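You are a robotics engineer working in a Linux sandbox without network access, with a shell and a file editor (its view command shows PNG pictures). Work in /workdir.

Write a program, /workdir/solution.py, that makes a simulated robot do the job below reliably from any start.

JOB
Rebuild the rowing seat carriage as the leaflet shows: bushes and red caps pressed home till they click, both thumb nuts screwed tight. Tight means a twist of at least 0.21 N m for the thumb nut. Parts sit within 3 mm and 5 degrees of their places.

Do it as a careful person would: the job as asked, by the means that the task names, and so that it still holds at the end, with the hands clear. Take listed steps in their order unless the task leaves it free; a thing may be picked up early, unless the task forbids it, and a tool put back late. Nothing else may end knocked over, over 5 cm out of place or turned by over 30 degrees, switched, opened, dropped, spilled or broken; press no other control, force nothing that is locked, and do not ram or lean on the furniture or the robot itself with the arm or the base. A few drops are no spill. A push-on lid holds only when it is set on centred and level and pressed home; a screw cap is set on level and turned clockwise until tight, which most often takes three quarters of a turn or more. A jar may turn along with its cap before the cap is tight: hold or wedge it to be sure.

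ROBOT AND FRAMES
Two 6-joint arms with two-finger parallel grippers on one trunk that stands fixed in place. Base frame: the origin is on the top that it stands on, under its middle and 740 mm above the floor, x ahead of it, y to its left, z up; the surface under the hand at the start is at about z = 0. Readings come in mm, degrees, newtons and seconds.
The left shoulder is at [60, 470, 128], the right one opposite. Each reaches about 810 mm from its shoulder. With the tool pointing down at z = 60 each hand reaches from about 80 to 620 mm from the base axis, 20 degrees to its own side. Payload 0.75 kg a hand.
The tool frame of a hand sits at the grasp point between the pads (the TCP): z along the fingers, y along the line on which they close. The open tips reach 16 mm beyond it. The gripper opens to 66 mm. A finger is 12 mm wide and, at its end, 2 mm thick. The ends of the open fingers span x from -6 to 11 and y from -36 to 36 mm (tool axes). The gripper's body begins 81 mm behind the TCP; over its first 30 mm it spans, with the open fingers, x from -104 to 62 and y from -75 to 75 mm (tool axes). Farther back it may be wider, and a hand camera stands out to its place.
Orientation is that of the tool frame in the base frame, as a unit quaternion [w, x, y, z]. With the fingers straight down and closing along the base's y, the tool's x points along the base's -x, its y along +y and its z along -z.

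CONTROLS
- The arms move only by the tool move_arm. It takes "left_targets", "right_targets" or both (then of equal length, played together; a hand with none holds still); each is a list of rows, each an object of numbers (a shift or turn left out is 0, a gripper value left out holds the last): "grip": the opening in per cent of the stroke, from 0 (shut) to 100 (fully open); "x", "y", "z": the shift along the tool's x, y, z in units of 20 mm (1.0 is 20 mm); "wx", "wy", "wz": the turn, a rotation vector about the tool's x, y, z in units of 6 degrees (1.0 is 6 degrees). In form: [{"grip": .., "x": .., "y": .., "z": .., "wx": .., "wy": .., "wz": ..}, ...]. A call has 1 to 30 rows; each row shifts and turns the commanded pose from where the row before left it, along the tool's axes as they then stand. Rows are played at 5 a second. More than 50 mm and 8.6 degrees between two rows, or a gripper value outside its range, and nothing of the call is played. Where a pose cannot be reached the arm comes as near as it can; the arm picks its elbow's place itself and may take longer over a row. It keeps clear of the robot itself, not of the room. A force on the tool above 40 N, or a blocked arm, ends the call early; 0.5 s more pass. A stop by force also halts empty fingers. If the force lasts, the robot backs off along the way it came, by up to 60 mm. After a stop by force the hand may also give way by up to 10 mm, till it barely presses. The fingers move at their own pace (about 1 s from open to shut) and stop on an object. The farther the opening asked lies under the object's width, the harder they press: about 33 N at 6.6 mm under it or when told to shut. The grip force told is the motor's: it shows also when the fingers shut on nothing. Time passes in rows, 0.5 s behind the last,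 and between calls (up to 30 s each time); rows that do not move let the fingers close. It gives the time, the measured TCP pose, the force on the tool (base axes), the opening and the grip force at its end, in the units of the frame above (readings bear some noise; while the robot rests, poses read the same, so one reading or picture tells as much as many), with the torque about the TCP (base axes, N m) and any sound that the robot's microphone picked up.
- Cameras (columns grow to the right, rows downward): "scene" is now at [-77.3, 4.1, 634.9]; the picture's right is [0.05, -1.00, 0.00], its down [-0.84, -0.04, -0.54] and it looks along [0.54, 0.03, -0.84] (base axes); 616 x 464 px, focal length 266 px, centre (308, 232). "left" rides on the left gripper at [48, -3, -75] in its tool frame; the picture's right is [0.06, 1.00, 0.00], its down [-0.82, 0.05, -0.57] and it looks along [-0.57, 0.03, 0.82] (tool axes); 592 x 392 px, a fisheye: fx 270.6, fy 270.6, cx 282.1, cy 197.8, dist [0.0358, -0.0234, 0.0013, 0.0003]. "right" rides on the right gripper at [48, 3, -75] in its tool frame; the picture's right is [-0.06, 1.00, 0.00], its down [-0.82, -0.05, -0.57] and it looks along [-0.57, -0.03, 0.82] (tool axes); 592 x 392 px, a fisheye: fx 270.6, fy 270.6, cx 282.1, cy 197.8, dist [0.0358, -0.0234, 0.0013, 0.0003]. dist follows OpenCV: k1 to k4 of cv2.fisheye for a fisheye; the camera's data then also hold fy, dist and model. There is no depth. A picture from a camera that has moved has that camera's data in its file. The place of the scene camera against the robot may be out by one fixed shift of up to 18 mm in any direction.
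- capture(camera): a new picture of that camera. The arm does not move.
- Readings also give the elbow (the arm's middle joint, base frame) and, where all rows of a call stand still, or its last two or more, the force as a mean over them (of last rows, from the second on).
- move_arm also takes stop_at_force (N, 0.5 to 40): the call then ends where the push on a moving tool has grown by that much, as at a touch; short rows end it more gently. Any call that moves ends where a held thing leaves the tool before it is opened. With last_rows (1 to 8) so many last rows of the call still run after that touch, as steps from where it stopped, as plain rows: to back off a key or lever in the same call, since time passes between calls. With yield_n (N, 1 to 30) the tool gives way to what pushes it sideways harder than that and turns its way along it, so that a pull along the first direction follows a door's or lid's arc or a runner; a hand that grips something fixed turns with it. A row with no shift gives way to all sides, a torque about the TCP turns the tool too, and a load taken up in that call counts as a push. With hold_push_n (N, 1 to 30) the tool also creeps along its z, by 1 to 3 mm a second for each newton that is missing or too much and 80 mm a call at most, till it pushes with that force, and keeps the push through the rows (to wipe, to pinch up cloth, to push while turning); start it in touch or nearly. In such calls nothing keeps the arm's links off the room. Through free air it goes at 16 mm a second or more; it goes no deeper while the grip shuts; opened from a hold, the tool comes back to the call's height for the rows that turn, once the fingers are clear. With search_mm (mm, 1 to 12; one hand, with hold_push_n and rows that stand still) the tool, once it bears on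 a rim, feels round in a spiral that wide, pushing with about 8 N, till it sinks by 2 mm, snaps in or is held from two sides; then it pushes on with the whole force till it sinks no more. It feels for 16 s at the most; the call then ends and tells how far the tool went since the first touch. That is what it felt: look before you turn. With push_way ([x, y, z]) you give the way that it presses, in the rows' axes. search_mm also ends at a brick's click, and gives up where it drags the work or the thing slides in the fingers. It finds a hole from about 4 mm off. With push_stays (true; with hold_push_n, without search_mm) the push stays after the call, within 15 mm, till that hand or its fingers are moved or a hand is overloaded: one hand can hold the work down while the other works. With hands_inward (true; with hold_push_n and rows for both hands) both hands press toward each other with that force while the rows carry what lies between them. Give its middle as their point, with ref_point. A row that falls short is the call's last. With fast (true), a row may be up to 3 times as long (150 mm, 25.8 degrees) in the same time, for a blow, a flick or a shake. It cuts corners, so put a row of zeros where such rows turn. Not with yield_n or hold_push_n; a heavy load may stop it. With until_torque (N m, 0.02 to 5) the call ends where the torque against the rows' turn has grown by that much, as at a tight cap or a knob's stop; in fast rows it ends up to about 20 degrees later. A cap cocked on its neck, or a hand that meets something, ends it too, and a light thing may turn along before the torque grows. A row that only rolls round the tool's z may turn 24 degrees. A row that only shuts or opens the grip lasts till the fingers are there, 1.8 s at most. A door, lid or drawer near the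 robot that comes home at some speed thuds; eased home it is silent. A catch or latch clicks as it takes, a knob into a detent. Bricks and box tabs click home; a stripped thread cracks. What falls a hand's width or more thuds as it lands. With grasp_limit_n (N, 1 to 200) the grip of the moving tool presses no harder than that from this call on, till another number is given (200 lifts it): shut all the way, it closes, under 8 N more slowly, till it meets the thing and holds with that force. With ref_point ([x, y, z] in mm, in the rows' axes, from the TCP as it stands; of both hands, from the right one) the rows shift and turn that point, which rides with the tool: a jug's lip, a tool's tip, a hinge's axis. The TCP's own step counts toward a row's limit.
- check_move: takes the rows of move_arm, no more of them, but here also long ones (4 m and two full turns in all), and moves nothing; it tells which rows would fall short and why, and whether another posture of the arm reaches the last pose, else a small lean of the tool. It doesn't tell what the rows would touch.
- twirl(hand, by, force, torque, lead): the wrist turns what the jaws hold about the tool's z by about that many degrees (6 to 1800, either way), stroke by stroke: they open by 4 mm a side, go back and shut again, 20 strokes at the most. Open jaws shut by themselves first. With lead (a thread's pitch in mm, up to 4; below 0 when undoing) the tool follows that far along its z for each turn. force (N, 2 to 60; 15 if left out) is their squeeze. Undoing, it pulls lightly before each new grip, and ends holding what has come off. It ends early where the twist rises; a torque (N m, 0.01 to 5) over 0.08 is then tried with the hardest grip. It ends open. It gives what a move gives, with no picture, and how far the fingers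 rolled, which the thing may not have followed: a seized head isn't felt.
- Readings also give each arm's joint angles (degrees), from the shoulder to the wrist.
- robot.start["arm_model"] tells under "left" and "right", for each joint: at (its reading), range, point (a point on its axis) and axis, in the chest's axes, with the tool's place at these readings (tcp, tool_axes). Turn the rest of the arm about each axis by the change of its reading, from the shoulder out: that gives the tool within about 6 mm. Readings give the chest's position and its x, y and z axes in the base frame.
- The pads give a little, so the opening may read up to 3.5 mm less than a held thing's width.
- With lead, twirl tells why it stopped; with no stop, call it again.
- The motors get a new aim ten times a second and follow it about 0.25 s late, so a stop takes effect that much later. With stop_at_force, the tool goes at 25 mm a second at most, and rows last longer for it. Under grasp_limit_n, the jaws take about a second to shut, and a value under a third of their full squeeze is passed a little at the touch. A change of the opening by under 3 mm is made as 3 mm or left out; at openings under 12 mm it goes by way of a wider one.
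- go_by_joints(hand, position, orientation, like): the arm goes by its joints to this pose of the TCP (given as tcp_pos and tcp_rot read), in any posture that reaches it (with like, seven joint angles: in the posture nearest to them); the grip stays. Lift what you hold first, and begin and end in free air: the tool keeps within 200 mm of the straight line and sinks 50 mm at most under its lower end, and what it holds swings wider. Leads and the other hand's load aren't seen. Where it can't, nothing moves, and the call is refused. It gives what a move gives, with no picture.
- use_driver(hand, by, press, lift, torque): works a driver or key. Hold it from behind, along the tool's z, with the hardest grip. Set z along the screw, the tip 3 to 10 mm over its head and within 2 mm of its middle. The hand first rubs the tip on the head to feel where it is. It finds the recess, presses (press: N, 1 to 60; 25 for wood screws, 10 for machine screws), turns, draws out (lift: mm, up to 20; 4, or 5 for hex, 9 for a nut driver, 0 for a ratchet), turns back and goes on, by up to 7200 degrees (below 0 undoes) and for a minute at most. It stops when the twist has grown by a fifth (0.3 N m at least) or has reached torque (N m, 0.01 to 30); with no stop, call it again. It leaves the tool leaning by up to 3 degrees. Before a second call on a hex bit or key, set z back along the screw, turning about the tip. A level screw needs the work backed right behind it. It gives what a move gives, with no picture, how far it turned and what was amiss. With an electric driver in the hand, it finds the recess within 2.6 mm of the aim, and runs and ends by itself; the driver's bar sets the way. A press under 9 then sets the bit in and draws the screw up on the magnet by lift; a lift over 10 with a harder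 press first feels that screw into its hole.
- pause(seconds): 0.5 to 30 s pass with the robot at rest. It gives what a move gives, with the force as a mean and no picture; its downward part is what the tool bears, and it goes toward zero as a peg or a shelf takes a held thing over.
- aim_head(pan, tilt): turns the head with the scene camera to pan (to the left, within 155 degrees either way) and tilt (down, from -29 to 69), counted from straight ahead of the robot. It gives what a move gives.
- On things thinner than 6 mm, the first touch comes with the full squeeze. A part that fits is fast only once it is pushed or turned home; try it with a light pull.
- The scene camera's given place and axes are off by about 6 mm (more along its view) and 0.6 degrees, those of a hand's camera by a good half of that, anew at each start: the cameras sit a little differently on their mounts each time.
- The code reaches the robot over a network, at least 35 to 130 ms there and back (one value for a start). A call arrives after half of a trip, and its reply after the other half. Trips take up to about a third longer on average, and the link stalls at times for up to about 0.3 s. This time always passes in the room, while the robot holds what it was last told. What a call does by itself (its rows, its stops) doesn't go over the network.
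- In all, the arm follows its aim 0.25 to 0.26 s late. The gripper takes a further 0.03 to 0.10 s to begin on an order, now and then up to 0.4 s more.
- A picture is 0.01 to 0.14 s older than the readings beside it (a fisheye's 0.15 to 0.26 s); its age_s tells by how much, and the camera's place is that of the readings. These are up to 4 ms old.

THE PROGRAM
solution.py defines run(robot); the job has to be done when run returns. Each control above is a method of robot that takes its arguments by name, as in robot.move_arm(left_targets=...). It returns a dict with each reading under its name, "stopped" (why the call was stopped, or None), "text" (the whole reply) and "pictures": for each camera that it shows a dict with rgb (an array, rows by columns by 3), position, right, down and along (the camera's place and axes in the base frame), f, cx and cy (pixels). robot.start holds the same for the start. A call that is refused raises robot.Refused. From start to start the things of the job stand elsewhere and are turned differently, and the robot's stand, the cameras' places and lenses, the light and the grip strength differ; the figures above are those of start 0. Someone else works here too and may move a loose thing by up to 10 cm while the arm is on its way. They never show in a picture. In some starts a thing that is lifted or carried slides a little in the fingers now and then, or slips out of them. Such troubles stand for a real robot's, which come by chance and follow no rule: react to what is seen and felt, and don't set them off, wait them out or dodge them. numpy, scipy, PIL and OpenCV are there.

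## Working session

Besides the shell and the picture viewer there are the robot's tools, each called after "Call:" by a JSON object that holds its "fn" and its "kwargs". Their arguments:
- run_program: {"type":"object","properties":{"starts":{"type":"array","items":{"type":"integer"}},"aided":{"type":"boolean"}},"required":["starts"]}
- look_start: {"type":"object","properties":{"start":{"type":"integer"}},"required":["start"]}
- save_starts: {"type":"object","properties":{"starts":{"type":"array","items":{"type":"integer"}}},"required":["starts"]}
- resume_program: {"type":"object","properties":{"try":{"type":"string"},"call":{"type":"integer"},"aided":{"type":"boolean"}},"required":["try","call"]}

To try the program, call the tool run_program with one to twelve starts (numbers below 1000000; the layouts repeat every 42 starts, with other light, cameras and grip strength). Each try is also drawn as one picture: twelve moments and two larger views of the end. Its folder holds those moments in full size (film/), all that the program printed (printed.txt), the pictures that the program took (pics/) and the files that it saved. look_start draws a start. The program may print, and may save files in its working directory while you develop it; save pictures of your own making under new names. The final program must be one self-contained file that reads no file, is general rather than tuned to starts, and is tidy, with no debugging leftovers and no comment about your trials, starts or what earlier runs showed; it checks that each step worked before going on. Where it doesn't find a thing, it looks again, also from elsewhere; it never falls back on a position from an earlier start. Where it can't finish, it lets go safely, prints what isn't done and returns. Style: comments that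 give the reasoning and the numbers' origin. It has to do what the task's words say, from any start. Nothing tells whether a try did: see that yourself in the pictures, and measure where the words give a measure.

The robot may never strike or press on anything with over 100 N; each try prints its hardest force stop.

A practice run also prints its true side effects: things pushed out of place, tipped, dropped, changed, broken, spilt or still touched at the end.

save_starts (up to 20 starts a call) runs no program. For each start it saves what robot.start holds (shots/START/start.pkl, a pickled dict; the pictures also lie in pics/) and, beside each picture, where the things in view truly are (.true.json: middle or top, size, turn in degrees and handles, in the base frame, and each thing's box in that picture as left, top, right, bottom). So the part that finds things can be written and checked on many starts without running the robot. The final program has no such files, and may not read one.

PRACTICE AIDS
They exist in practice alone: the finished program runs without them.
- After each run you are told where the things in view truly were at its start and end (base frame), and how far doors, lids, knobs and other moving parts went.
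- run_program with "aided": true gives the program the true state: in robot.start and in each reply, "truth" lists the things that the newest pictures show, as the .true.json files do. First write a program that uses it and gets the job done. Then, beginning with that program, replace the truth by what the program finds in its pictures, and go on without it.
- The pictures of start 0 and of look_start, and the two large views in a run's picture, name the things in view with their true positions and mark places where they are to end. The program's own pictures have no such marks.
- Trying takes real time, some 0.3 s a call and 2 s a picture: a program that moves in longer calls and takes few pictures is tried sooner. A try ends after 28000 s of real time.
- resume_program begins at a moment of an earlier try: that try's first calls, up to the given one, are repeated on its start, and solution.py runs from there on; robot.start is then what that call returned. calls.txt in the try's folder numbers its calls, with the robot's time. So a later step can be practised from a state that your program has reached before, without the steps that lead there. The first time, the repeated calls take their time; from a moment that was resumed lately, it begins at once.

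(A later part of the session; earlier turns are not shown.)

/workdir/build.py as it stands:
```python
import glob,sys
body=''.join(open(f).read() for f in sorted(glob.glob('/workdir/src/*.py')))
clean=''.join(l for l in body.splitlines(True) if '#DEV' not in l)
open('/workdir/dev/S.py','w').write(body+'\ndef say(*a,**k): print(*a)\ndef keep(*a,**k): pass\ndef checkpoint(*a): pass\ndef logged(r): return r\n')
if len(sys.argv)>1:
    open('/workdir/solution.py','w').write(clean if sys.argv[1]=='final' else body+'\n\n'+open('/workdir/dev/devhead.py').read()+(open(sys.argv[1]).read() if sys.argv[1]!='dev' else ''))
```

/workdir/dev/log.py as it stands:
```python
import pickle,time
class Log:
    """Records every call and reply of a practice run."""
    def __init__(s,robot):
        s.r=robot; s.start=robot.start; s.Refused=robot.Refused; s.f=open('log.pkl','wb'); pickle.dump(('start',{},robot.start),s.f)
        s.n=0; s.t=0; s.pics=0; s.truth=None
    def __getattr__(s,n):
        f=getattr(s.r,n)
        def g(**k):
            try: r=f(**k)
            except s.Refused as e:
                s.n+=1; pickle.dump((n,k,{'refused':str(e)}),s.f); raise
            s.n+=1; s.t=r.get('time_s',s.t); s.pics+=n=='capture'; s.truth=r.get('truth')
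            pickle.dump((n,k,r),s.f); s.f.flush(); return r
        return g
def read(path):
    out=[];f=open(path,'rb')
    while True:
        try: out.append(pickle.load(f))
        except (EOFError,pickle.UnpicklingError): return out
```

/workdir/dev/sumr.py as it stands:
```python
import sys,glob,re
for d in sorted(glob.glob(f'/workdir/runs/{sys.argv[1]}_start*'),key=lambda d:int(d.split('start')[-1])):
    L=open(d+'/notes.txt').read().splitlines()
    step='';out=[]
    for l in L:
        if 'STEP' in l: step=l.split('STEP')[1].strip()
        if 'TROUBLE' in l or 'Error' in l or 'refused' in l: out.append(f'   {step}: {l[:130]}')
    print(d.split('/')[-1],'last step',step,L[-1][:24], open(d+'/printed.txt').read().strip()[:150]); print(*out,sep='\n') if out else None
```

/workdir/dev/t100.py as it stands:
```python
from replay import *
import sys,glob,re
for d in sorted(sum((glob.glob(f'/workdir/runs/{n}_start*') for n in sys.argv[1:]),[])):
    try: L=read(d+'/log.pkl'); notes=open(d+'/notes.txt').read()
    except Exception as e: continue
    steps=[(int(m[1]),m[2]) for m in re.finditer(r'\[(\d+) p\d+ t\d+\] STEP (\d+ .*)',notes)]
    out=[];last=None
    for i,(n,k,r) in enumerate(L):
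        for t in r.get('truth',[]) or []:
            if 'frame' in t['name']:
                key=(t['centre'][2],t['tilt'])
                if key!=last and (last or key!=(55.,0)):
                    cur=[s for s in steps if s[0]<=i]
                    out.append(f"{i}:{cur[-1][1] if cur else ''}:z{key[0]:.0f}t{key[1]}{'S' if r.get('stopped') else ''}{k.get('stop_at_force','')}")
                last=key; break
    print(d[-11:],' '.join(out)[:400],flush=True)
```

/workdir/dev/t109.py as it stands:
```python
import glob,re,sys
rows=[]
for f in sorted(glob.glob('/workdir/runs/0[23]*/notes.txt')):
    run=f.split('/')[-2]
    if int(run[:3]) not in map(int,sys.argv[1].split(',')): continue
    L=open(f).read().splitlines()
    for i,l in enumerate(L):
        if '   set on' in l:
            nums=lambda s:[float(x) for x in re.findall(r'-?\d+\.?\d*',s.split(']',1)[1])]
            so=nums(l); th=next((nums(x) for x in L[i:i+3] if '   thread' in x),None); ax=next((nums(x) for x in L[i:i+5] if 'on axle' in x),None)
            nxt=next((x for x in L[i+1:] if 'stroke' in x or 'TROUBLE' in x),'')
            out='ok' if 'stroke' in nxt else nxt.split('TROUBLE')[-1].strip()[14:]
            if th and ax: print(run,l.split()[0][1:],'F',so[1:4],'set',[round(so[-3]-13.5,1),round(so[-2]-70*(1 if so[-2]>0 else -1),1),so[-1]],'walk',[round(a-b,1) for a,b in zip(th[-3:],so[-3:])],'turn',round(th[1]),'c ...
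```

Call:
{"fn": "run_program", "kwargs": {"starts": [151,195,191,48,91,92,93,119,113,56,65,175], "aided": true}}

```text
start 151: the program ran to its end; ended at 1002 s after 601 calls; force stops 0; side effects: none; picture: runs/037_start151/film.png
truly, at the start (base frame, mm): side plate middle [435.0, -380.0, 25.0], turned -170.0 degrees; spacer ring middle [357.0, 258.0, 4.0], turned -154.0 degrees; seat roller middle [422.0, -156.0, 25.0], turned 44.0 degrees; guide roller middle [342.0, 93.0, 11.0], turned 98.0 degrees; spacer sleeve middle [244.0, 220.0, 20.0], turned 24.0 degrees; spacer ring middle [365.0, -59.0, 4.0], turned -77.0 degrees; seat roller middle [282.0, 278.0, 25.0], turned 63.0 degrees; guide roller middle [210.0, 152.0, 11.0], turned 125.0 degrees; spacer sleeve middle [92.0, 131.0, 20.0], turned -65.0 degrees; bronze bush middle [406.0, 291.0, 8.0], turned 174.0 degrees; thumb nut middle [104.0, -317.0, 13.0], turned -173.0 degrees; push cap middle [140.0, -76.0, 8.0], turned -177.0 degrees; bronze bush middle [436.0, 9.0, 8.0], turned -118.0 degrees; thumb nut middle [170.0, -363.0, 13.0], turned -34.0 degrees; push cap middle [194.0, -273.0, 8.0], turned 0.0 degrees; carriage frame middle [267.0, -80.0, 55.0], turned -90.0 degrees
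truly, at the end (base frame, mm): side plate middle [267.0, -80.0, 102.0], turned -90.0 degrees; seat roller middle [280.0, -150.0, 61.0], turned 105.0 degrees; guide roller middle [230.0, -116.0, 39.0], turned -30.0 degrees; spacer sleeve middle [230.0, -116.0, 70.0], turned -43.0 degrees; seat roller middle [280.0, -10.0, 61.0], turned -75.0 degrees; guide roller middle [230.0, -44.0, 39.0], turned 25.0 degrees; bronze bush middle [280.0, -10.0, 82.0], turned -53.0 degrees; thumb nut middle [280.0, -150.0, 107.0], turned -76.0 degrees; push cap middle [230.0, -116.0, 103.0], turned 18.0 degrees; thumb nut middle [280.0, -10.0, 107.0], turned -179.0 degrees; push cap middle [230.0, -44.0, 103.0], turned -92.0 degrees; yellow plate middle [355.0, 472.0, 59.0], turned 93.0 degrees; green plate middle [355.0, 564.0, 65.0], turned -98.0 degrees; blue plate middle [355.0, 380.0, 53.0], turned 90.0 degrees; star nut middle [355.0, 426.0, 38.0], turned 0.0 degrees; rubber washer middle [355.0, 518.0, 36.0], turned 90.0 degrees

start 195: the program ran to its end; ended at 1046 s after 616 calls; force stops 0; side effects: none; picture: runs/037_start195/film.png
truly, at the start (base frame, mm): side plate middle [444.0, -386.0, 25.0], turned 97.0 degrees; spacer ring middle [485.0, 100.0, 4.0], turned -159.0 degrees; seat roller middle [107.0, 251.0, 25.0], turned -102.0 degrees; guide roller middle [232.0, 178.0, 11.0], turned -132.0 degrees; spacer sleeve middle [505.0, 247.0, 20.0], turned -129.0 degrees; spacer ring middle [429.0, 102.0, 4.0], turned -65.0 degrees; seat roller middle [334.0, 113.0, 25.0], turned 105.0 degrees; guide roller middle [275.0, 306.0, 11.0], turned 15.0 degrees; spacer sleeve middle [433.0, 37.0, 20.0], turned -19.0 degrees; bronze bush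 middle [487.0, -75.0, 8.0], turned -77.0 degrees; thumb nut middle [193.0, -363.0, 13.0], turned 37.0 degrees; push cap middle [284.0, -255.0, 8.0], turned -53.0 degrees; bronze bush middle [485.0, -165.0, 8.0], turned -133.0 degrees; thumb nut middle [202.0, -290.0, 13.0], turned 63.0 degrees; push cap middle [252.0, -342.0, 8.0], turned 83.0 degrees; carriage frame middle [317.0, -80.0, 55.0], turned -90.0 degrees
truly, at the end (base frame, mm): side plate middle [316.0, -81.0, 102.0], turned -90.0 degrees; seat roller middle [330.0, -10.0, 61.0], turned 159.0 degrees; guide roller middle [279.0, -45.0, 39.0], turned 137.0 degrees; spacer sleeve middle [279.0, -45.0, 70.0], turned 59.0 degrees; seat roller middle [329.0, -150.0, 61.0], turned 91.0 degrees; guide roller middle [280.0, -117.0, 39.0], turned -113.0 degrees; spacer sleeve middle [280.0, -116.0, 70.0], turned -90.0 degrees; thumb nut middle [330.0, -151.0, 107.0], turned 145.0 degrees; push cap middle [280.0, -116.0, 103.0], turned 40.0 degrees; thumb nut middle [330.0, -11.0, 107.0], turned -141.0 degrees; push cap middle [280.0, -44.0, 103.0], turned 9.0 degrees; yellow plate middle [405.0, 472.0, 59.0], turned 93.0 degrees; green plate middle [405.0, 564.0, 65.0], turned -98.0 degrees; blue plate middle [405.0, 380.0, 53.0], turned 90.0 degrees; star nut middle [405.0, 426.0, 38.0], turned 0.0 degrees; rubber washer middle [405.0, 518.0, 36.0], turned 90.0 degrees

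start 191: the program ran to its end; ended at 953 s after 562 calls; force stops 0; side effects: none; picture: runs/037_start191/film.png
truly, at the start (base frame, mm): side plate middle [332.0, -416.0, 22.0], turned -39.0 degrees; spacer ring middle [195.0, 81.0, 4.0], turned -156.0 degrees; seat roller middle [195.0, 202.0, 25.0], turned -77.0 degrees; guide roller middle [365.0, 191.0, 11.0], turned 20.0 degrees; spacer sleeve middle [133.0, -9.0, 20.0], turned -147.0 degrees; spacer ring middle [139.0, 151.0, 4.0], turned -172.0 degrees; seat roller middle [348.0, 90.0, 25.0], turned -107.0 degrees; guide roller middle [217.0, 288.0, 11.0], turned -102.0 degrees; spacer sleeve middle [332.0, 280.0, 20.0], turned 156.0 degrees; bronze bush middle [363.0, -77.0, 8.0], turned 106.0 degrees; thumb nut middle [82.0, -33.0, 13.0], turned -66.0 degrees; push cap middle [92.0, -307.0, 8.0], turned -169.0 degrees; bronze bush middle [252.0, 145.0, 8.0], turned -90.0 degrees; thumb nut middle [35.0, -241.0, 13.0], turned 145.0 degrees; push cap middle [102.0, -222.0, 8.0], turned 4.0 degrees; carriage frame middle [217.0, -80.0, 55.0], turned -90.0 degrees
truly, at the end (base frame, mm): side plate middle [218.0, -79.0, 102.0], turned -90.0 degrees; seat roller middle [230.0, -10.0, 61.0], turned 99.0 degrees; guide roller middle [180.0, -116.0, 39.0], turned 2.0 degrees; seat roller middle [230.0, -150.0, 61.0], turned -40.0 degrees; guide roller middle [180.0, -44.0, 39.0], turned 155.0 degrees; spacer sleeve middle [181.0, -44.0, 70.0], turned -113.0 degrees; bronze bush middle [230.0, -10.0, 82.0], turned -43.0 degrees; thumb nut middle [230.0, -150.0, 107.0], turned 59.0 degrees; push cap middle [180.0, -116.0, 103.0], turned -156.0 degrees; thumb nut middle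 [230.0, -10.0, 107.0], turned -46.0 degrees; push cap middle [180.0, -44.0, 103.0], turned -116.0 degrees; yellow plate middle [305.0, 472.0, 59.0], turned 93.0 degrees; green plate middle [305.0, 564.0, 65.0], turned -97.0 degrees; blue plate middle [305.0, 380.0, 53.0], turned 91.0 degrees; star nut middle [305.0, 426.0, 38.0], turned 0.0 degrees; rubber washer middle [305.0, 518.0, 36.0], turned 90.0 degrees

start 48: the program ran to its end; ended at 1106 s after 654 calls; force stops 0; side effects: none; picture: runs/037_start48/film.png
truly, at the start (base frame, mm): side plate middle [243.0, -409.0, 11.0], turned -38.0 degrees; spacer ring middle [340.0, 131.0, 4.0], turned -140.0 degrees; seat roller middle [471.0, 89.0, 25.0], turned -143.0 degrees; guide roller middle [183.0, 69.0, 11.0], turned 130.0 degrees; spacer sleeve middle [224.0, 163.0, 20.0], turned -54.0 degrees; spacer ring middle [281.0, 259.0, 4.0], turned 120.0 degrees; seat roller middle [449.0, -33.0, 25.0], turned -159.0 degrees; guide roller middle [331.0, 316.0, 11.0], turned 77.0 degrees; spacer sleeve middle [176.0, 170.0, 20.0], turned 140.0 degrees; bronze bush middle [573.0, 252.0, 8.0], turned -6.0 degrees; thumb nut middle [313.0, 74.0, 13.0], turned 48.0 degrees; push cap middle [238.0, -222.0, 8.0], turned 76.0 degrees; bronze bush middle [480.0, 199.0, 8.0], turned -168.0 degrees; thumb nut middle [145.0, -110.0, 13.0], turned -117.0 degrees; push cap middle [428.0, -167.0, 8.0], turned 46.0 degrees; carriage frame middle [317.0, -80.0, 55.0], turned -90.0 degrees
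truly, at the end (base frame, mm): side plate middle [317.0, -80.0, 102.0], turned -90.0 degrees; seat roller middle [329.0, -150.0, 61.0], turned -47.0 degrees; guide roller middle [280.0, -44.0, 39.0], turned 71.0 degrees; spacer sleeve middle [280.0, -43.0, 70.0], turned 158.0 degrees; guide roller middle [280.0, -115.0, 39.0], turned -29.0 degrees; spacer sleeve middle [280.0, -115.0, 70.0], turned 89.0 degrees; thumb nut middle [330.0, -150.0, 107.0], turned 149.0 degrees; push cap middle [280.0, -43.0, 103.0], turned 120.0 degrees; thumb nut middle [330.0, -10.0, 107.0], turned 91.0 degrees; push cap middle [280.0, -115.0, 103.0], turned -175.0 degrees; yellow plate middle [405.0, 472.0, 59.0], turned 93.0 degrees; green plate middle [405.0, 564.0, 65.0], turned -97.0 degrees; blue plate middle [405.0, 380.0, 53.0], turned 91.0 degrees; star nut middle [405.0, 426.0, 38.0], turned 0.0 degrees; rubber washer middle [405.0, 518.0, 36.0], turned 90.0 degrees; dumbbell bar middle [255.0, 730.0, 92.0], turned -90.0 degrees

start 91: the program ran to its end; ended at 1048 s after 618 calls; force stops 0; side effects: none; picture: runs/037_start91/film.png
truly, at the start (base frame, mm): side plate middle [289.0, -448.0, 19.0], turned -57.0 degrees; spacer ring middle [376.0, 254.0, 4.0], turned -118.0 degrees; seat roller middle [221.0, 356.0, 25.0], turned -64.0 degrees; guide roller middle [98.0, 198.0, 11.0], turned -73.0 degrees; spacer sleeve middle [189.0, 252.0, 20.0], turned -159.0 degrees; spacer ring middle [195.0, -35.0, 4.0], turned 0.0 degrees; seat roller middle [448.0, -6.0, 25.0], turned -12.0 degrees; guide roller middle [618.0, 270.0, 11.0], turned -99.0 degrees; spacer sleeve middle [383.0, 99.0, 20.0], turned 140.0 degrees; bronze bush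 middle [398.0, 183.0, 8.0], turned 61.0 degrees; thumb nut middle [213.0, -138.0, 13.0], turned -22.0 degrees; push cap middle [241.0, -491.0, 8.0], turned -105.0 degrees; bronze bush middle [263.0, 204.0, 8.0], turned 30.0 degrees; thumb nut middle [119.0, -39.0, 13.0], turned 124.0 degrees; push cap middle [176.0, -302.0, 8.0], turned -108.0 degrees; carriage frame middle [317.0, -80.0, 55.0], turned -90.0 degrees
truly, at the end (base frame, mm): side plate middle [317.0, -80.0, 102.0], turned -90.0 degrees; guide roller middle [279.0, -44.0, 39.0], turned -110.0 degrees; seat roller middle [329.0, -150.0, 61.0], turned 60.0 degrees; guide roller middle [279.0, -116.0, 39.0], turned 131.0 degrees; spacer sleeve middle [279.0, -116.0, 70.0], turned 83.0 degrees; bronze bush middle [329.0, -150.0, 82.0], turned 63.0 degrees; thumb nut middle [330.0, -10.0, 107.0], turned -132.0 degrees; push cap middle [280.0, -44.0, 103.0], turned -134.0 degrees; thumb nut middle [330.0, -150.0, 107.0], turned -120.0 degrees; push cap middle [280.0, -116.0, 103.0], turned -107.0 degrees; yellow plate middle [405.0, 472.0, 59.0], turned 93.0 degrees; green plate middle [405.0, 564.0, 65.0], turned -98.0 degrees; blue plate middle [405.0, 380.0, 53.0], turned 90.0 degrees; star nut middle [405.0, 426.0, 38.0], turned 0.0 degrees; rubber washer middle [405.0, 518.0, 36.0], turned 90.0 degrees; dumbbell bar middle [255.0, 730.0, 92.0], turned -90.0 degrees

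start 92: the program ran to its end; ended at 990 s after 585 calls; force stops 0; side effects: none; picture: runs/037_start92/film.png
truly, at the start (base frame, mm): side plate middle [491.0, -429.0, 20.0], turned 23.0 degrees; spacer ring middle [352.0, 226.0, 4.0], turned 110.0 degrees; seat roller middle [474.0, -97.0, 25.0], turned 7.0 degrees; guide roller middle [393.0, 158.0, 11.0], turned -64.0 degrees; spacer sleeve middle [322.0, 39.0, 20.0], turned -17.0 degrees; spacer ring middle [466.0, 70.0, 4.0], turned 65.0 degrees; seat roller middle [103.0, 107.0, 25.0], turned 121.0 degrees; guide roller middle [421.0, 262.0, 11.0], turned 144.0 degrees; spacer sleeve middle [426.0, -42.0, 20.0], turned 111.0 degrees; bronze bush middle [329.0, 88.0, 8.0], turned -101.0 degrees; thumb nut middle [457.0, -165.0, 13.0], turned 147.0 degrees; push cap middle [199.0, -234.0, 8.0], turned -157.0 degrees; bronze bush middle [620.0, 216.0, 8.0], turned 19.0 degrees; thumb nut middle [336.0, -267.0, 13.0], turned 168.0 degrees; push cap middle [366.0, -422.0, 8.0], turned -16.0 degrees; carriage frame middle [317.0, -80.0, 55.0], turned -90.0 degrees
truly, at the end (base frame, mm): side plate middle [317.0, -80.0, 102.0], turned -90.0 degrees; seat roller middle [330.0, -150.0, 61.0], turned 102.0 degrees; guide roller middle [280.0, -117.0, 39.0], turned -166.0 degrees; spacer sleeve middle [280.0, -116.0, 70.0], turned -64.0 degrees; seat roller middle [330.0, -10.0, 61.0], turned 88.0 degrees; guide roller middle [279.0, -44.0, 39.0], turned 28.0 degrees; bronze bush middle [330.0, -10.0, 82.0], turned 86.0 degrees; thumb nut middle [330.0, -150.0, 107.0], turned -74.0 degrees; push cap middle [280.0, -44.0, 103.0], turned 99.0 degrees; thumb nut middle [330.0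, -10.0, 107.0], turned 91.0 degrees; push cap middle [280.0, -116.0, 103.0], turned 15.0 degrees; yellow plate middle [405.0, 472.0, 59.0], turned 93.0 degrees; green plate middle [405.0, 564.0, 65.0], turned -97.0 degrees; blue plate middle [405.0, 380.0, 53.0], turned 91.0 degrees; star nut middle [405.0, 426.0, 38.0], turned 0.0 degrees; rubber washer middle [405.0, 518.0, 36.0], turned 90.0 degrees

start 93: the program ran to its end; ended at 927 s after 558 calls; force stops 0; side effects: none; picture: runs/037_start93/film.png
truly, at the start (base frame, mm): side plate middle [299.0, -437.0, 19.0], turned -3.0 degrees; spacer ring middle [280.0, 150.0, 4.0], turned 51.0 degrees; seat roller middle [327.0, -260.0, 25.0], turned -164.0 degrees; guide roller middle [104.0, 8.0, 11.0], turned -4.0 degrees; spacer sleeve middle [331.0, 115.0, 20.0], turned 33.0 degrees; spacer ring middle [292.0, 53.0, 4.0], turned 96.0 degrees; seat roller middle [470.0, -1.0, 25.0], turned -45.0 degrees; guide roller middle [377.0, 181.0, 11.0], turned -15.0 degrees; spacer sleeve middle [438.0, -188.0, 20.0], turned -93.0 degrees; bronze bush middle [514.0, 269.0, 8.0], turned -90.0 degrees; thumb nut middle [636.0, -318.0, 13.0], turned -27.0 degrees; push cap middle [82.0, -162.0, 8.0], turned 133.0 degrees; bronze bush middle [453.0, 243.0, 8.0], turned 40.0 degrees; thumb nut middle [126.0, -145.0, 13.0], turned -2.0 degrees; push cap middle [488.0, -208.0, 8.0], turned 35.0 degrees; carriage frame middle [317.0, -80.0, 55.0], turned -90.0 degrees
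truly, at the end (base frame, mm): side plate middle [316.0, -79.0, 102.0], turned -90.0 degrees; seat roller middle [330.0, -10.0, 61.0], turned 107.0 degrees; guide roller middle [280.0, -43.0, 39.0], turned -33.0 degrees; spacer sleeve middle [280.0, -115.0, 70.0], turned -44.0 degrees; seat roller middle [329.0, -149.0, 61.0], turned 33.0 degrees; guide roller middle [280.0, -115.0, 39.0], turned 7.0 degrees; spacer sleeve middle [280.0, -43.0, 70.0], turned -153.0 degrees; thumb nut middle [330.0, -150.0, 107.0], turned -133.0 degrees; push cap middle [280.0, -44.0, 103.0], turned -4.0 degrees; bronze bush middle [330.0, -10.0, 82.0], turned -168.0 degrees; thumb nut middle [330.0, -10.0, 107.0], turned -177.0 degrees; push cap middle [280.0, -116.0, 103.0], turned -52.0 degrees; yellow plate middle [405.0, 472.0, 59.0], turned 93.0 degrees; green plate middle [405.0, 564.0, 65.0], turned -97.0 degrees; blue plate middle [405.0, 380.0, 53.0], turned 91.0 degrees; star nut middle [405.0, 426.0, 38.0], turned 0.0 degrees

start 119: the program ran to its end; ended at 969 s after 545 calls; force stops 0; side effects: none; picture: runs/037_start119/film.png
truly, at the start (base frame, mm): side plate middle [382.0, -288.0, 25.0], turned -17.0 degrees; spacer ring middle [402.0, 192.0, 4.0], turned 114.0 degrees; seat roller middle [149.0, 329.0, 25.0], turned 31.0 degrees; guide roller middle [200.0, 22.0, 11.0], turned -160.0 degrees; spacer sleeve middle [528.0, 201.0, 20.0], turned -9.0 degrees; spacer ring middle [304.0, 170.0, 4.0], turned 79.0 degrees; seat roller middle [465.0, -51.0, 25.0], turned -140.0 degrees; guide roller middle [437.0, -165.0, 11.0], turned 42.0 degrees; spacer sleeve middle [365.0, 68.0, 20.0], turned -6.0 degrees; bronze bush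 middle [481.0, 22.0, 8.0], turned -176.0 degrees; thumb nut middle [225.0, -326.0, 13.0], turned -13.0 degrees; push cap middle [175.0, -188.0, 8.0], turned 56.0 degrees; bronze bush middle [291.0, 79.0, 8.0], turned 124.0 degrees; thumb nut middle [174.0, -66.0, 13.0], turned 9.0 degrees; push cap middle [218.0, -416.0, 8.0], turned -152.0 degrees; carriage frame middle [317.0, -80.0, 55.0], turned -90.0 degrees
truly, at the end (base frame, mm): side plate middle [316.0, -80.0, 102.0], turned -90.0 degrees; spacer ring middle [330.0, -151.0, 32.0], turned 77.0 degrees; guide roller middle [280.0, -116.0, 39.0], turned 154.0 degrees; spacer sleeve middle [280.0, -116.0, 70.0], turned -101.0 degrees; seat roller middle [330.0, -151.0, 61.0], turned -82.0 degrees; guide roller middle [280.0, -45.0, 39.0], turned 12.0 degrees; spacer sleeve middle [279.0, -44.0, 70.0], turned -144.0 degrees; bronze bush middle [330.0, -151.0, 82.0], turned 33.0 degrees; thumb nut middle [330.0, -10.0, 107.0], turned -134.0 degrees; push cap middle [280.0, -44.0, 103.0], turned -49.0 degrees; thumb nut middle [330.0, -150.0, 107.0], turned 106.0 degrees; push cap middle [280.0, -116.0, 103.0], turned -75.0 degrees; yellow plate middle [405.0, 472.0, 59.0], turned 93.0 degrees; green plate middle [405.0, 564.0, 65.0], turned -98.0 degrees; blue plate middle [405.0, 380.0, 53.0], turned 90.0 degrees; star nut middle [405.0, 426.0, 38.0], turned 0.0 degrees

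start 113: the program ran to its end; ended at 895 s after 533 calls; force stops 0; side effects: none; picture: runs/037_start113/film.png
truly, at the start (base frame, mm): side plate middle [434.0, -414.0, 22.0], turned 142.0 degrees; spacer ring middle [169.0, 32.0, 4.0], turned -79.0 degrees; seat roller middle [290.0, 256.0, 25.0], turned -78.0 degrees; guide roller middle [57.0, 133.0, 11.0], turned 88.0 degrees; spacer sleeve middle [156.0, 232.0, 20.0], turned 26.0 degrees; spacer ring middle [430.0, 148.0, 4.0], turned -128.0 degrees; seat roller middle [474.0, 16.0, 25.0], turned -80.0 degrees; guide roller middle [443.0, -128.0, 11.0], turned 163.0 degrees; spacer sleeve middle [218.0, 60.0, 20.0], turned 174.0 degrees; bronze bush middle [438.0, -220.0, 8.0], turned 24.0 degrees; thumb nut middle [177.0, -272.0, 13.0], turned 38.0 degrees; push cap middle [109.0, -310.0, 8.0], turned 49.0 degrees; bronze bush middle [338.0, -239.0, 8.0], turned -55.0 degrees; thumb nut middle [164.0, -184.0, 13.0], turned -163.0 degrees; push cap middle [261.0, -297.0, 8.0], turned 60.0 degrees; carriage frame middle [317.0, -80.0, 55.0], turned -90.0 degrees
truly, at the end (base frame, mm): side plate middle [316.0, -81.0, 102.0], turned -90.0 degrees; seat roller middle [329.0, -11.0, 61.0], turned 146.0 degrees; guide roller middle [280.0, -117.0, 39.0], turned 16.0 degrees; spacer sleeve middle [280.0, -117.0, 70.0], turned -28.0 degrees; seat roller middle [329.0, -150.0, 61.0], turned -6.0 degrees; guide roller middle [279.0, -44.0, 39.0], turned 132.0 degrees; thumb nut middle [330.0, -10.0, 107.0], turned -107.0 degrees; push cap middle [280.0, -116.0, 103.0], turned 36.0 degrees; bronze bush middle [329.0, -11.0, 82.0], turned 153.0 degrees; thumb nut middle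 [330.0, -150.0, 107.0], turned -84.0 degrees; push cap middle [280.0, -44.0, 103.0], turned -3.0 degrees; yellow plate middle [405.0, 472.0, 59.0], turned 93.0 degrees; green plate middle [405.0, 564.0, 65.0], turned -97.0 degrees; blue plate middle [405.0, 380.0, 53.0], turned 91.0 degrees; star nut middle [405.0, 426.0, 38.0], turned 0.0 degrees; rubber washer middle [405.0, 518.0, 36.0], turned 90.0 degrees

start 56: the program ran to its end; ended at 1082 s after 642 calls; force stops 0; side effects: none; picture: runs/037_start56/film.png
truly, at the start (base frame, mm): side plate middle [402.0, -334.0, 25.0], turned -32.0 degrees; spacer ring middle [111.0, 299.0, 4.0], turned 148.0 degrees; seat roller middle [581.0, 254.0, 25.0], turned -127.0 degrees; guide roller middle [312.0, 176.0, 11.0], turned -45.0 degrees; spacer sleeve middle [498.0, -14.0, 20.0], turned 107.0 degrees; spacer ring middle [347.0, 253.0, 4.0], turned -148.0 degrees; seat roller middle [471.0, 104.0, 25.0], turned -63.0 degrees; guide roller middle [393.0, 175.0, 11.0], turned 44.0 degrees; spacer sleeve middle [264.0, 244.0, 20.0], turned 166.0 degrees; bronze bush middle [478.0, -142.0, 8.0], turned -8.0 degrees; thumb nut middle [145.0, -171.0, 13.0], turned -55.0 degrees; push cap middle [434.0, -205.0, 8.0], turned -59.0 degrees; bronze bush middle [427.0, 1.0, 8.0], turned -6.0 degrees; thumb nut middle [290.0, 82.0, 13.0], turned 30.0 degrees; push cap middle [108.0, -32.0, 8.0], turned -65.0 degrees; carriage frame middle [317.0, -80.0, 55.0], turned -90.0 degrees
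truly, at the end (base frame, mm): side plate middle [317.0, -79.0, 102.0], turned -90.0 degrees; seat roller middle [330.0, -10.0, 61.0], turned 105.0 degrees; guide roller middle [280.0, -116.0, 39.0], turned -145.0 degrees; spacer sleeve middle [280.0, -116.0, 70.0], turned 121.0 degrees; seat roller middle [330.0, -150.0, 61.0], turned 9.0 degrees; guide roller middle [280.0, -44.0, 39.0], turned -35.0 degrees; spacer sleeve middle [280.0, -44.0, 70.0], turned 63.0 degrees; thumb nut middle [330.0, -10.0, 107.0], turned 73.0 degrees; push cap middle [280.0, -116.0, 103.0], turned -11.0 degrees; thumb nut middle [330.0, -150.0, 107.0], turned 106.0 degrees; push cap middle [280.0, -44.0, 103.0], turned -125.0 degrees; yellow plate middle [405.0, 472.0, 59.0], turned 93.0 degrees; green plate middle [405.0, 564.0, 65.0], turned -97.0 degrees; blue plate middle [405.0, 380.0, 53.0], turned 91.0 degrees; star nut middle [405.0, 426.0, 38.0], turned 0.0 degrees; rubber washer middle [405.0, 518.0, 36.0], turned 90.0 degrees

start 65: the program ran to its end; ended at 984 s after 565 calls; force stops 0; side effects: none; picture: runs/037_start65/film.png
truly, at the start (base frame, mm): side plate middle [332.0, -416.0, 22.0], turned -39.0 degrees; spacer ring middle [195.0, 81.0, 4.0], turned -156.0 degrees; seat roller middle [195.0, 202.0, 25.0], turned -77.0 degrees; guide roller middle [365.0, 191.0, 11.0], turned 20.0 degrees; spacer sleeve middle [133.0, -9.0, 20.0], turned -147.0 degrees; spacer ring middle [139.0, 151.0, 4.0], turned -172.0 degrees; seat roller middle [348.0, 90.0, 25.0], turned -107.0 degrees; guide roller middle [217.0, 288.0, 11.0], turned -102.0 degrees; spacer sleeve middle [332.0, 280.0, 20.0], turned 156.0 degrees; bronze bush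 middle [363.0, -77.0, 8.0], turned 106.0 degrees; thumb nut middle [82.0, -33.0, 13.0], turned -66.0 degrees; push cap middle [92.0, -307.0, 8.0], turned -169.0 degrees; bronze bush middle [252.0, 145.0, 8.0], turned -90.0 degrees; thumb nut middle [35.0, -241.0, 13.0], turned 145.0 degrees; push cap middle [102.0, -222.0, 8.0], turned 4.0 degrees; carriage frame middle [217.0, -80.0, 55.0], turned -90.0 degrees
truly, at the end (base frame, mm): side plate middle [217.0, -80.0, 102.0], turned -90.0 degrees; seat roller middle [231.0, -10.0, 61.0], turned 161.0 degrees; guide roller middle [180.0, -116.0, 39.0], turned 75.0 degrees; spacer sleeve middle [180.0, -116.0, 70.0], turned -101.0 degrees; seat roller middle [230.0, -150.0, 61.0], turned -134.0 degrees; guide roller middle [180.0, -44.0, 39.0], turned 139.0 degrees; spacer sleeve middle [181.0, -44.0, 70.0], turned 172.0 degrees; bronze bush middle [231.0, -10.0, 82.0], turned -44.0 degrees; thumb nut middle [230.0, -150.0, 107.0], turned 51.0 degrees; push cap middle [180.0, -116.0, 103.0], turned -159.0 degrees; thumb nut middle [230.0, -10.0, 107.0], turned -149.0 degrees; push cap middle [180.0, -44.0, 103.0], turned -117.0 degrees; yellow plate middle [305.0, 472.0, 59.0], turned 93.0 degrees; green plate middle [305.0, 564.0, 65.0], turned -97.0 degrees; blue plate middle [305.0, 380.0, 53.0], turned 91.0 degrees; star nut middle [305.0, 426.0, 38.0], turned 0.0 degrees

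start 175: the program ran to its end; ended at 999 s after 602 calls; force stops 0; side effects: none; picture: runs/037_start175/film.png
truly, at the start (base frame, mm): side plate middle [290.0, -448.0, 19.0], turned -57.0 degrees; spacer ring middle [375.0, 254.0, 4.0], turned -118.0 degrees; seat roller middle [221.0, 356.0, 25.0], turned -64.0 degrees; guide roller middle [98.0, 198.0, 11.0], turned -73.0 degrees; spacer sleeve middle [189.0, 252.0, 20.0], turned -159.0 degrees; spacer ring middle [195.0, -35.0, 4.0], turned 0.0 degrees; seat roller middle [448.0, -6.0, 25.0], turned -12.0 degrees; guide roller middle [618.0, 270.0, 11.0], turned -99.0 degrees; spacer sleeve middle [383.0, 99.0, 20.0], turned 140.0 degrees; bronze bush middle [397.0, 183.0, 8.0], turned 61.0 degrees; thumb nut middle [213.0, -138.0, 13.0], turned -22.0 degrees; push cap middle [241.0, -491.0, 8.0], turned -105.0 degrees; bronze bush middle [263.0, 205.0, 8.0], turned 30.0 degrees; thumb nut middle [119.0, -39.0, 13.0], turned 124.0 degrees; push cap middle [176.0, -302.0, 8.0], turned -108.0 degrees; carriage frame middle [317.0, -80.0, 55.0], turned -90.0 degrees
truly, at the end (base frame, mm): side plate middle [318.0, -81.0, 102.0], turned -90.0 degrees; spacer ring middle [330.0, -150.0, 32.0], turned -127.0 degrees; guide roller middle [280.0, -44.0, 39.0], turned -110.0 degrees; spacer sleeve middle [281.0, -44.0, 70.0], turned 71.0 degrees; seat roller middle [330.0, -150.0, 61.0], turned 25.0 degrees; guide roller middle [280.0, -116.0, 39.0], turned 130.0 degrees; spacer sleeve middle [280.0, -116.0, 70.0], turned 97.0 degrees; bronze bush middle [330.0, -150.0, 82.0], turned 57.0 degrees; thumb nut middle [330.0, -150.0, 107.0], turned 151.0 degrees; push cap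 middle [280.0, -116.0, 103.0], turned -43.0 degrees; thumb nut middle [330.0, -10.0, 107.0], turned -104.0 degrees; push cap middle [280.0, -44.0, 103.0], turned 163.0 degrees; yellow plate middle [405.0, 472.0, 59.0], turned 93.0 degrees; green plate middle [405.0, 564.0, 65.0], turned -97.0 degrees; blue plate middle [405.0, 380.0, 53.0], turned 91.0 degrees; star nut middle [405.0, 426.0, 38.0], turned 0.0 degrees
```

```bash
cd /workdir && python3 dev/sumr.py 037 2>&1 | cut -c1-220 | head -70; wc -c runs/037*/printed.txt | tail -13; cd dev && python3 t100.py 037 2>&1 | tail -14 | cut -c1-200; python3 t109.py 37 | cut -c1-170
```

```text
037_start48 last step 14 push cap [653 p138 t1102]    chec 
037_start56 last step 14 push cap [641 p139 t1078]    chec 
   11 thumb nut: [447 p110 t762] TROUBLE the thumb nut has not taken its thread 
037_start65 last step 14 push cap [564 p118 t980]    check 
037_start91 last step 14 push cap [617 p139 t1044]    chec 
   9 spacer sleeve: [360 p88 t615] TROUBLE the spacer sleeve has slipped from the fingers 
   12 thumb nut: [523 p122 t886] TROUBLE the thumb nut has not taken its thread 
037_start92 last step 14 push cap [584 p127 t986]    check 
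   10 side plate: [373 p91 t638] TROUBLE the fingers met something above the side plate 
037_start93 last step 14 push cap [557 p116 t923]    check 
037_start113 last step 14 push cap [532 p115 t891]    check 
   0 spacer ring: [28 p10 t56] TROUBLE stopped in row 5 (right hand): the held thing left the tool; the commanded pose is now the measured one 
   1 spacer ring: [68 p20 t129] TROUBLE stopped in row 12 (left hand): the held thing left the tool; the commanded pose is now the measured one 
   10 side plate: [328 p83 t563] TROUBLE stopped in row 6 (right hand): the held thing left the tool; the commanded pose is now the measured one 
037_start119 last step 14 push cap [544 p121 t964]    check 
037_start151 last step 14 push cap [600 p126 t998]    check 
037_start175 last step 14 push cap [601 p131 t995]    check 
037_start191 last step 14 push cap [561 p121 t949]    check 
037_start195 last step 14 push cap [615 p130 t1042]    chec 
   4 bronze bush: [179 p46 t307] TROUBLE stopped in row 12 (right hand): the held thing left the tool; the commanded pose is now the measured one 
0 runs/037_start113/printed.txt
0 runs/037_start119/printed.txt
0 runs/037_start151/printed.txt
0 runs/037_start175/printed.txt
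0 runs/037_start191/printed.txt
0 runs/037_start195/printed.txt
0 runs/037_start48/printed.txt
0 runs/037_start56/printed.txt
0 runs/037_start65/printed.txt
0 runs/037_start91/printed.txt
0 runs/037_start92/printed.txt
0 runs/037_start93/printed.txt
0 total
37_start113 386:11 thumb nut:z56t0 387:11 thumb nut:z55t0 396:11 thumb nut:z57t1 397:11 thumb nut:z55t0 403:11 thumb nut:z57t1 404:11 thumb nut:z56t0S 410:11 thumb nut:z55t0 418:11 thumb nut:z56t0 419
37_start119 404:11 thumb nut:z56t1 405:11 thumb nut:z55t0 409:11 thumb nut:z56t1 410:11 thumb nut:z55t0 419:11 thumb nut:z56t1 420:11 thumb nut:z55t0 468:12 thumb nut:z56t0 469:12 thumb nut:z55t0
37_start151 456:11 thumb nut:z56t0 457:11 thumb nut:z55t0 467:11 thumb nut:z56t0 468:11 thumb nut:z55t0 472:11 thumb nut:z56t0 473:11 thumb nut:z55t0 523:12 thumb nut:z56t1 524:12 thumb nut:z55t0 530:
37_start175 454:11 thumb nut:z56t0 455:11 thumb nut:z55t0 461:11 thumb nut:z56t0 462:11 thumb nut:z55t0 472:11 thumb nut:z56t1 473:11 thumb nut:z55t0 544:12 thumb nut:z56t0 545:12 thumb nut:z55t0
37_start191 413:11 thumb nut:z56t0 414:11 thumb nut:z55t0 423:11 thumb nut:z56t0 424:11 thumb nut:z55t0 430:11 thumb nut:z56t0 431:11 thumb nut:z55t0 436:11 thumb nut:z56t0 437:11 thumb nut:z55t0 488:
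37_start195 479:11 thumb nut:z56t1 480:11 thumb nut:z55t0 491:11 thumb nut:z56t0 492:11 thumb nut:z55t0 543:12 thumb nut:z56t0 544:12 thumb nut:z55t0 559:12 thumb nut:z56t0 560:12 thumb nut:z55t0
037_start48 457:11 thumb nut:z56t0 458:11 thumb nut:z55t0 469:11 thumb nut:z56t0 470:11 thumb nut:z55t0 481:11 thumb nut:z56t0 482:11 thumb nut:z55t0 548:12 thumb nut:z56t0 549:12 thumb nut:z55t0 553:
037_start56 468:11 thumb nut:z56t0 469:11 thumb nut:z55t0 495:11 thumb nut:z56t0 496:11 thumb nut:z55t0 563:12 thumb nut:z56t0 564:12 thumb nut:z55t0 582:12 thumb nut:z56t0 583:12 thumb nut:z55t0S
037_start65 410:11 thumb nut:z56t0 411:11 thumb nut:z55t0
037_start91 468:11 thumb nut:z56t1 469:11 thumb nut:z55t0 473:11 thumb nut:z56t0 474:11 thumb nut:z55t0 487:11 thumb nut:z56t0 488:11 thumb nut:z55t0 494:11 thumb nut:z56t0 495:11 thumb nut:z55t0 519:
037_start92 433:11 thumb nut:z57t1 434:11 thumb nut:z55t0 445:11 thumb nut:z56t1 446:11 thumb nut:z55t0 507:12 thumb nut:z56t0 508:12 thumb nut:z55t0 513:12 thumb nut:z56t0 514:12 thumb nut:z55t0 518:
037_start93 382:11 thumb nut:z56t0 383:11 thumb nut:z55t0 477:12 thumb nut:z56t0 478:12 thumb nut:z55t0 483:12 thumb nut:z56t0 484:12 thumb nut:z55t0
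037_start113 374 F [-2.6, -4.5, 3.0] set [0.2, 0.9, 99.9] walk [1.6, -0.4, -0.7] turn 200 cam [0.79, 2.1, -0.4, 98.8] y+ ok
037_start113 436 F [-1.9, -2.1, 9.4] set [-0.4, -0.5, 99.9] walk [1.2, -1.0, -1.3] turn 197 cam [0.89, -0.5, -0.7, 97.6] y- ok
037_start119 395 F [-2.0, -6.9, 4.7] set [-1.4, -0.5, 100.7] walk [1.9, 0.5, -1.0] turn 200 cam [0.82, 0.5, -0.7, 100.3] y+ ok
037_start119 460 F [-2.1, -1.0, 8.6] set [-0.7, 1.2, 100.9] walk [0.1, -1.7, -0.8] turn 191 cam [0.9, 1.3, -0.1, 101.0] y- ok
037_start151 448 F [-1.1, -0.5, 6.0] set [-2.3, -0.6, 100.7] walk [1.9, 1.0, -0.9] turn 200 cam [0.74, 1.0, 0.3, 98.3] y+ ok
037_start151 516 F [-4.2, -1.3, 5.8] set [-0.5, 1.1, 100.6] walk [-0.8, -1.6, -0.9] turn 183 cam [0.92, -0.5, -0.1, 98.8] y- ok
037_start175 440 F [-2.5, -4.2, 7.5] set [-2.1, 1.0, 101.5] walk [1.4, 0.2, -0.8] turn 200 cam [0.79, 1.3, -0.2, 99.6] y+ ok
037_start175 516 F [-4.6, -3.8, 10.8] set [-0.5, 1.6, 100.6] walk [-0.4, -1.7, -0.8] turn 189 cam [0.9, 0.6, 0.9, 101.3] y- ok
037_start191 405 F [-1.9, -2.6, 5.2] set [-0.2, -0.2, 100.2] walk [0.5, 0.1, -0.6] turn 200 cam [0.71, 0.4, -0.9, 98.8] y+ ok
037_start191 480 F [-4.5, -3.5, 10.1] set [-0.9, 0.6, 100.6] walk [0.3, -1.0, -0.8] turn 181 cam [0.84, -0.5, -1.4, 98.2] y- ok
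037_start195 467 F [-1.6, -3.9, 4.8] set [-0.2, 0.9, 102.7] walk [3.1, -1.9, -1.6] turn 200 cam [0.68, 0.4, 0.5, 99.8] y+ ok
037_start195 534 F [-3.9, -4.3, 7.7] set [-0.5, -1.2, 100.7] walk [-0.4, -2.2, -0.9] turn 199 cam [0.89, -0.2, -0.3, 99.0] y- ok
037_start48 447 F [-1.6, -1.8, 3.2] set [0.4, 1.6, 100.9] walk [1.0, 0.0, -0.9] turn 200 cam [0.76, 1.0, 0.3, 100.7] y+ ok
037_start48 540 F [-2.3, -1.3, 4.4] set [0.7, -0.3, 100.4] walk [0.0, -0.6, -0.9] turn 187 cam [0.86, 0.1, 0.8, 99.0] y- ok
037_start56 443 F [0.4, -0.6, 8.3] set [-0.2, 1.5, 101.5] walk [3.0, -3.9, 0.2] turn 200 cam [0.81, 4.6, -3.7, 101.0] y+ has not taken its thread
037_start56 460 F [-1.9, -5.4, 3.5] set [0.5, -0.1, 101.5] walk [-2.4, 0.8, -0.7] turn 52 cam [0.9, -0.9, -0.6, 99.8] y+ ok
037_start56 550 F [-4.3, -5.0, 10.6] set [-1.0, 1.5, 100.1] walk [-0.8, -2.8, -0.6] turn 190 cam [0.9, -0.4, -1.1, 98.1] y- ok
037_start65 397 F [-2.8, -4.3, 5.8] set [0.3, -0.2, 101.9] walk [1.6, -0.1, -1.1] turn 200 cam [0.7, 1.7, -1.6, 101.7] y+ ok
037_start65 468 F [-1.8, -1.9, 8.6] set [0.5, -0.6, 100.3] walk [-2.1, -2.8, -1.9] turn 182 cam [0.87, -1.0, -2.4, 98.2] y- ok
037_start91 459 F [-1.2, -2.4, 4.0] set [0.6, -0.3, 100.1] walk [0.4, 1.9, -0.4] turn 130 cam [0.85, -0.2, 0.9, 98.3] y+ ok
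037_start91 519 F [-5.0, -4.7, 9.3] set [0.6, -1.0, 100.4] walk [-1.0, -3.1, -1.4] turn 190 cam [0.76, -1.4, -4.5, 98.7] y- has not taken its thread
037_start91 536 F [1.3, 0.4, 8.2] set [1.3, -1.6, 100.3] walk [-0.2, -1.1, -1.1] turn 200 cam [0.83, -0.5, -0.1, 99.1] y- ok
037_start92 421 F [-2.5, -4.2, 4.2] set [-2.0, 0.4, 100.3] walk [2.3, 0.5, -1.1] turn 200 cam [0.77, 1.0, -0.3, 97.7] y+ ok
037_start92 500 F [-0.1, -1.8, 7.4] set [0.5, 1.3, 99.6] walk [-0.7, -2.6, -0.8] turn 187 cam [0.66, -0.6, 3.8, 98.4] y- ok
037_start93 375 F [-2.1, -4.0, 7.9] set [1.2, -1.1, 102.8] walk [1.3, 0.6, -0.9] turn 200 cam [0.77, 1.7, -0.3, 98.2] y+ ok
037_start93 460 F [-0.6, -2.0, 9.6] set [-0.3, 0.8, 100.9] walk [0.1, -5.6, -1.5] turn 185 cam [0.95, -0.5, -2.1, 98.1] y- ok
```

```bash
cd /workdir && for r in runs/037*; do echo $r $(grep "STEP [234] " $r/notes.txt | sed 's/\].*//; s/\[//' | tr '\n' '|') $(grep -c "candidate seat" $r/notes.txt) $(grep -c "candidate" $r/notes.txt); done; diff -r src src_run035
```

```text
runs/037_start113 95 p27 t173|132 p36 t239|167 p45 t297| 8 40
runs/037_start119 95 p26 t180|131 p35 t248|168 p45 t317| 8 45
runs/037_start151 82 p23 t159|124 p33 t234|162 p43 t304| 8 45
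runs/037_start175 81 p22 t151|123 p32 t223|160 p41 t280| 8 49
runs/037_start191 72 p21 t134|113 p30 t204|148 p39 t264| 8 45
runs/037_start195 87 p24 t160|124 p33 t223|168 p43 t293| 8 45
runs/037_start48 93 p25 t169|134 p34 t230|173 p44 t305| 9 49
runs/037_start56 103 p26 t192|140 p35 t259|182 p45 t339| 8 48
runs/037_start65 82 p22 t158|119 p31 t224|157 p40 t292| 8 43
runs/037_start91 76 p21 t144|114 p30 t212|151 p39 t269| 8 50
runs/037_start92 98 p29 t175|126 p36 t237|166 p45 t304| 6 45
runs/037_start93 85 p22 t155|103 p27 t185|144 p38 t259| 6 40
diff -r src/50_room.py src_run035/50_room.py
167,171d166
<     def in_clutter(self, part):
<         """A part just before a leaflet joins that patch by its shadow, but has it on only a third of its sides."""
<         around = part.middle + (part.kind.radius + 20) * spokes(16)
<         return self.clutter[cells_of(part.middle)] and self.clutter[cells_of(around)].mean() > 0.4
< 
210c205
<                 score *= 0.55 if glare or self.in_clutter(Part(kind, place)) else 1
---
>                 score *= 0.55 if glare or self.clutter[cells_of(place[:3, 3])] else 1
diff -r src/70_job.py src_run035/70_job.py
114,115c114,115
<             failed = self.failures(part)
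<             if (part.sure or self.room.top[cells_of(part.middle)]) and not (part.close and self.room.in_clutter(part)):
---
>             cell, failed = cells_of(part.middle), self.failures(part)
>             if (part.sure or self.room.top[cell]) and not (part.close and self.room.clutter[cell]):
265,266c265
<         # Behind the mast, the left arm cannot cross to the right side.
<         spots = spots[self.room.on_table(spots) & ((spots[:, 0] > 70) | (hand is self.right))]
---
>         spots = spots[self.room.on_table(spots)]
416,417c415,416
<         touch, start, path = hand.carried.place[:3, 3], hand.angles, []
<         say("   set on", touch[2], hand.reading["right_force"], hand.reading["stopped"], carry(invert(self.belief.frame()), hand.carried.place[:3, 3]))  #DEV
---
>         touch, start, path = hand.carried.place[2, 3], hand.angles, []
>         say("   set on", touch, hand.reading["right_force"], hand.reading["stopped"], carry(invert(self.belief.frame()), hand.carried.place[:3, 3]))  #DEV
420c419
<             angles = hand.spared(hand.solve(self.holding_at(step, touch[2], yaw - turned)), start, np.array([6, 6]))
---
>             angles = hand.spared(hand.solve(self.holding_at(step, touch, yaw - turned)), start, np.array([6, 6]))
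425,426c424
<         walk = hand.carried.place[:3, 3] - touch
<         say("   thread", touch[2], self.turned, hand.reading["stopped"], carry(invert(self.belief.frame()), hand.carried.place[:3, 3]))  #DEV
---
>         say("   thread", touch, self.turned, hand.reading["stopped"], carry(invert(self.belief.frame()), hand.carried.place[:3, 3]))  #DEV
432,435c430,431
<         off = np.hypot(x - step.pin.x, y - step.pin.y)
<         # The half turn draws it down by 0.7 mm. Where that is not felt, less of a sideways error is let pass.
<         aside = off > (4.3 if share > 0.55 else 5.5) or (walk[2] > -0.5 and max(off, length(walk[:2])) > 3.5)
<         if self.turned < 250 and (aside or hand.carried.place[2, 3] > touch[2] + 2.5):
---
>         aside = np.hypot(x - step.pin.x, y - step.pin.y) > (4.3 if share > 0.55 else 5.5)
>         if self.turned < 250 and (aside or hand.carried.place[2, 3] > touch + 2.5):
```

```bash
cd /workdir && python3 build.py final && python3 -m py_compile solution.py && cp solution.py tmp/solution_final_038.py && rm -rf src_run038 && cp -r src src_run038 && awk 'length>120' solution.py | wc -l; grep -nE "say\(|keep\(|#DEV|open\(|pickle|truth|checkpoint|logged" solution.py; grep -nE "^import|^from|print\(" solution.py; (python3 -m pyflakes solution.py 2>&1 | head -5); grep -niE "#.*(trial|earlier run|start [0-9]|practice|debug)" solution.py; wc -l solution.py
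```

```text
0
10:import re
11:from collections import namedtuple
12:from contextlib import suppress
13:from copy import copy
14:from functools import cache, cached_property
15:from itertools import combinations, product, repeat
17:import cv2
18:import numpy as np
19:from scipy.spatial.transform import Rotation
2396:        print(f"Stopped: {trouble}. Not done: {', '.join(step.kind.name for step in STEPS[done:])}.")
python3.13: No module named pyflakes
2397 solution.py
```

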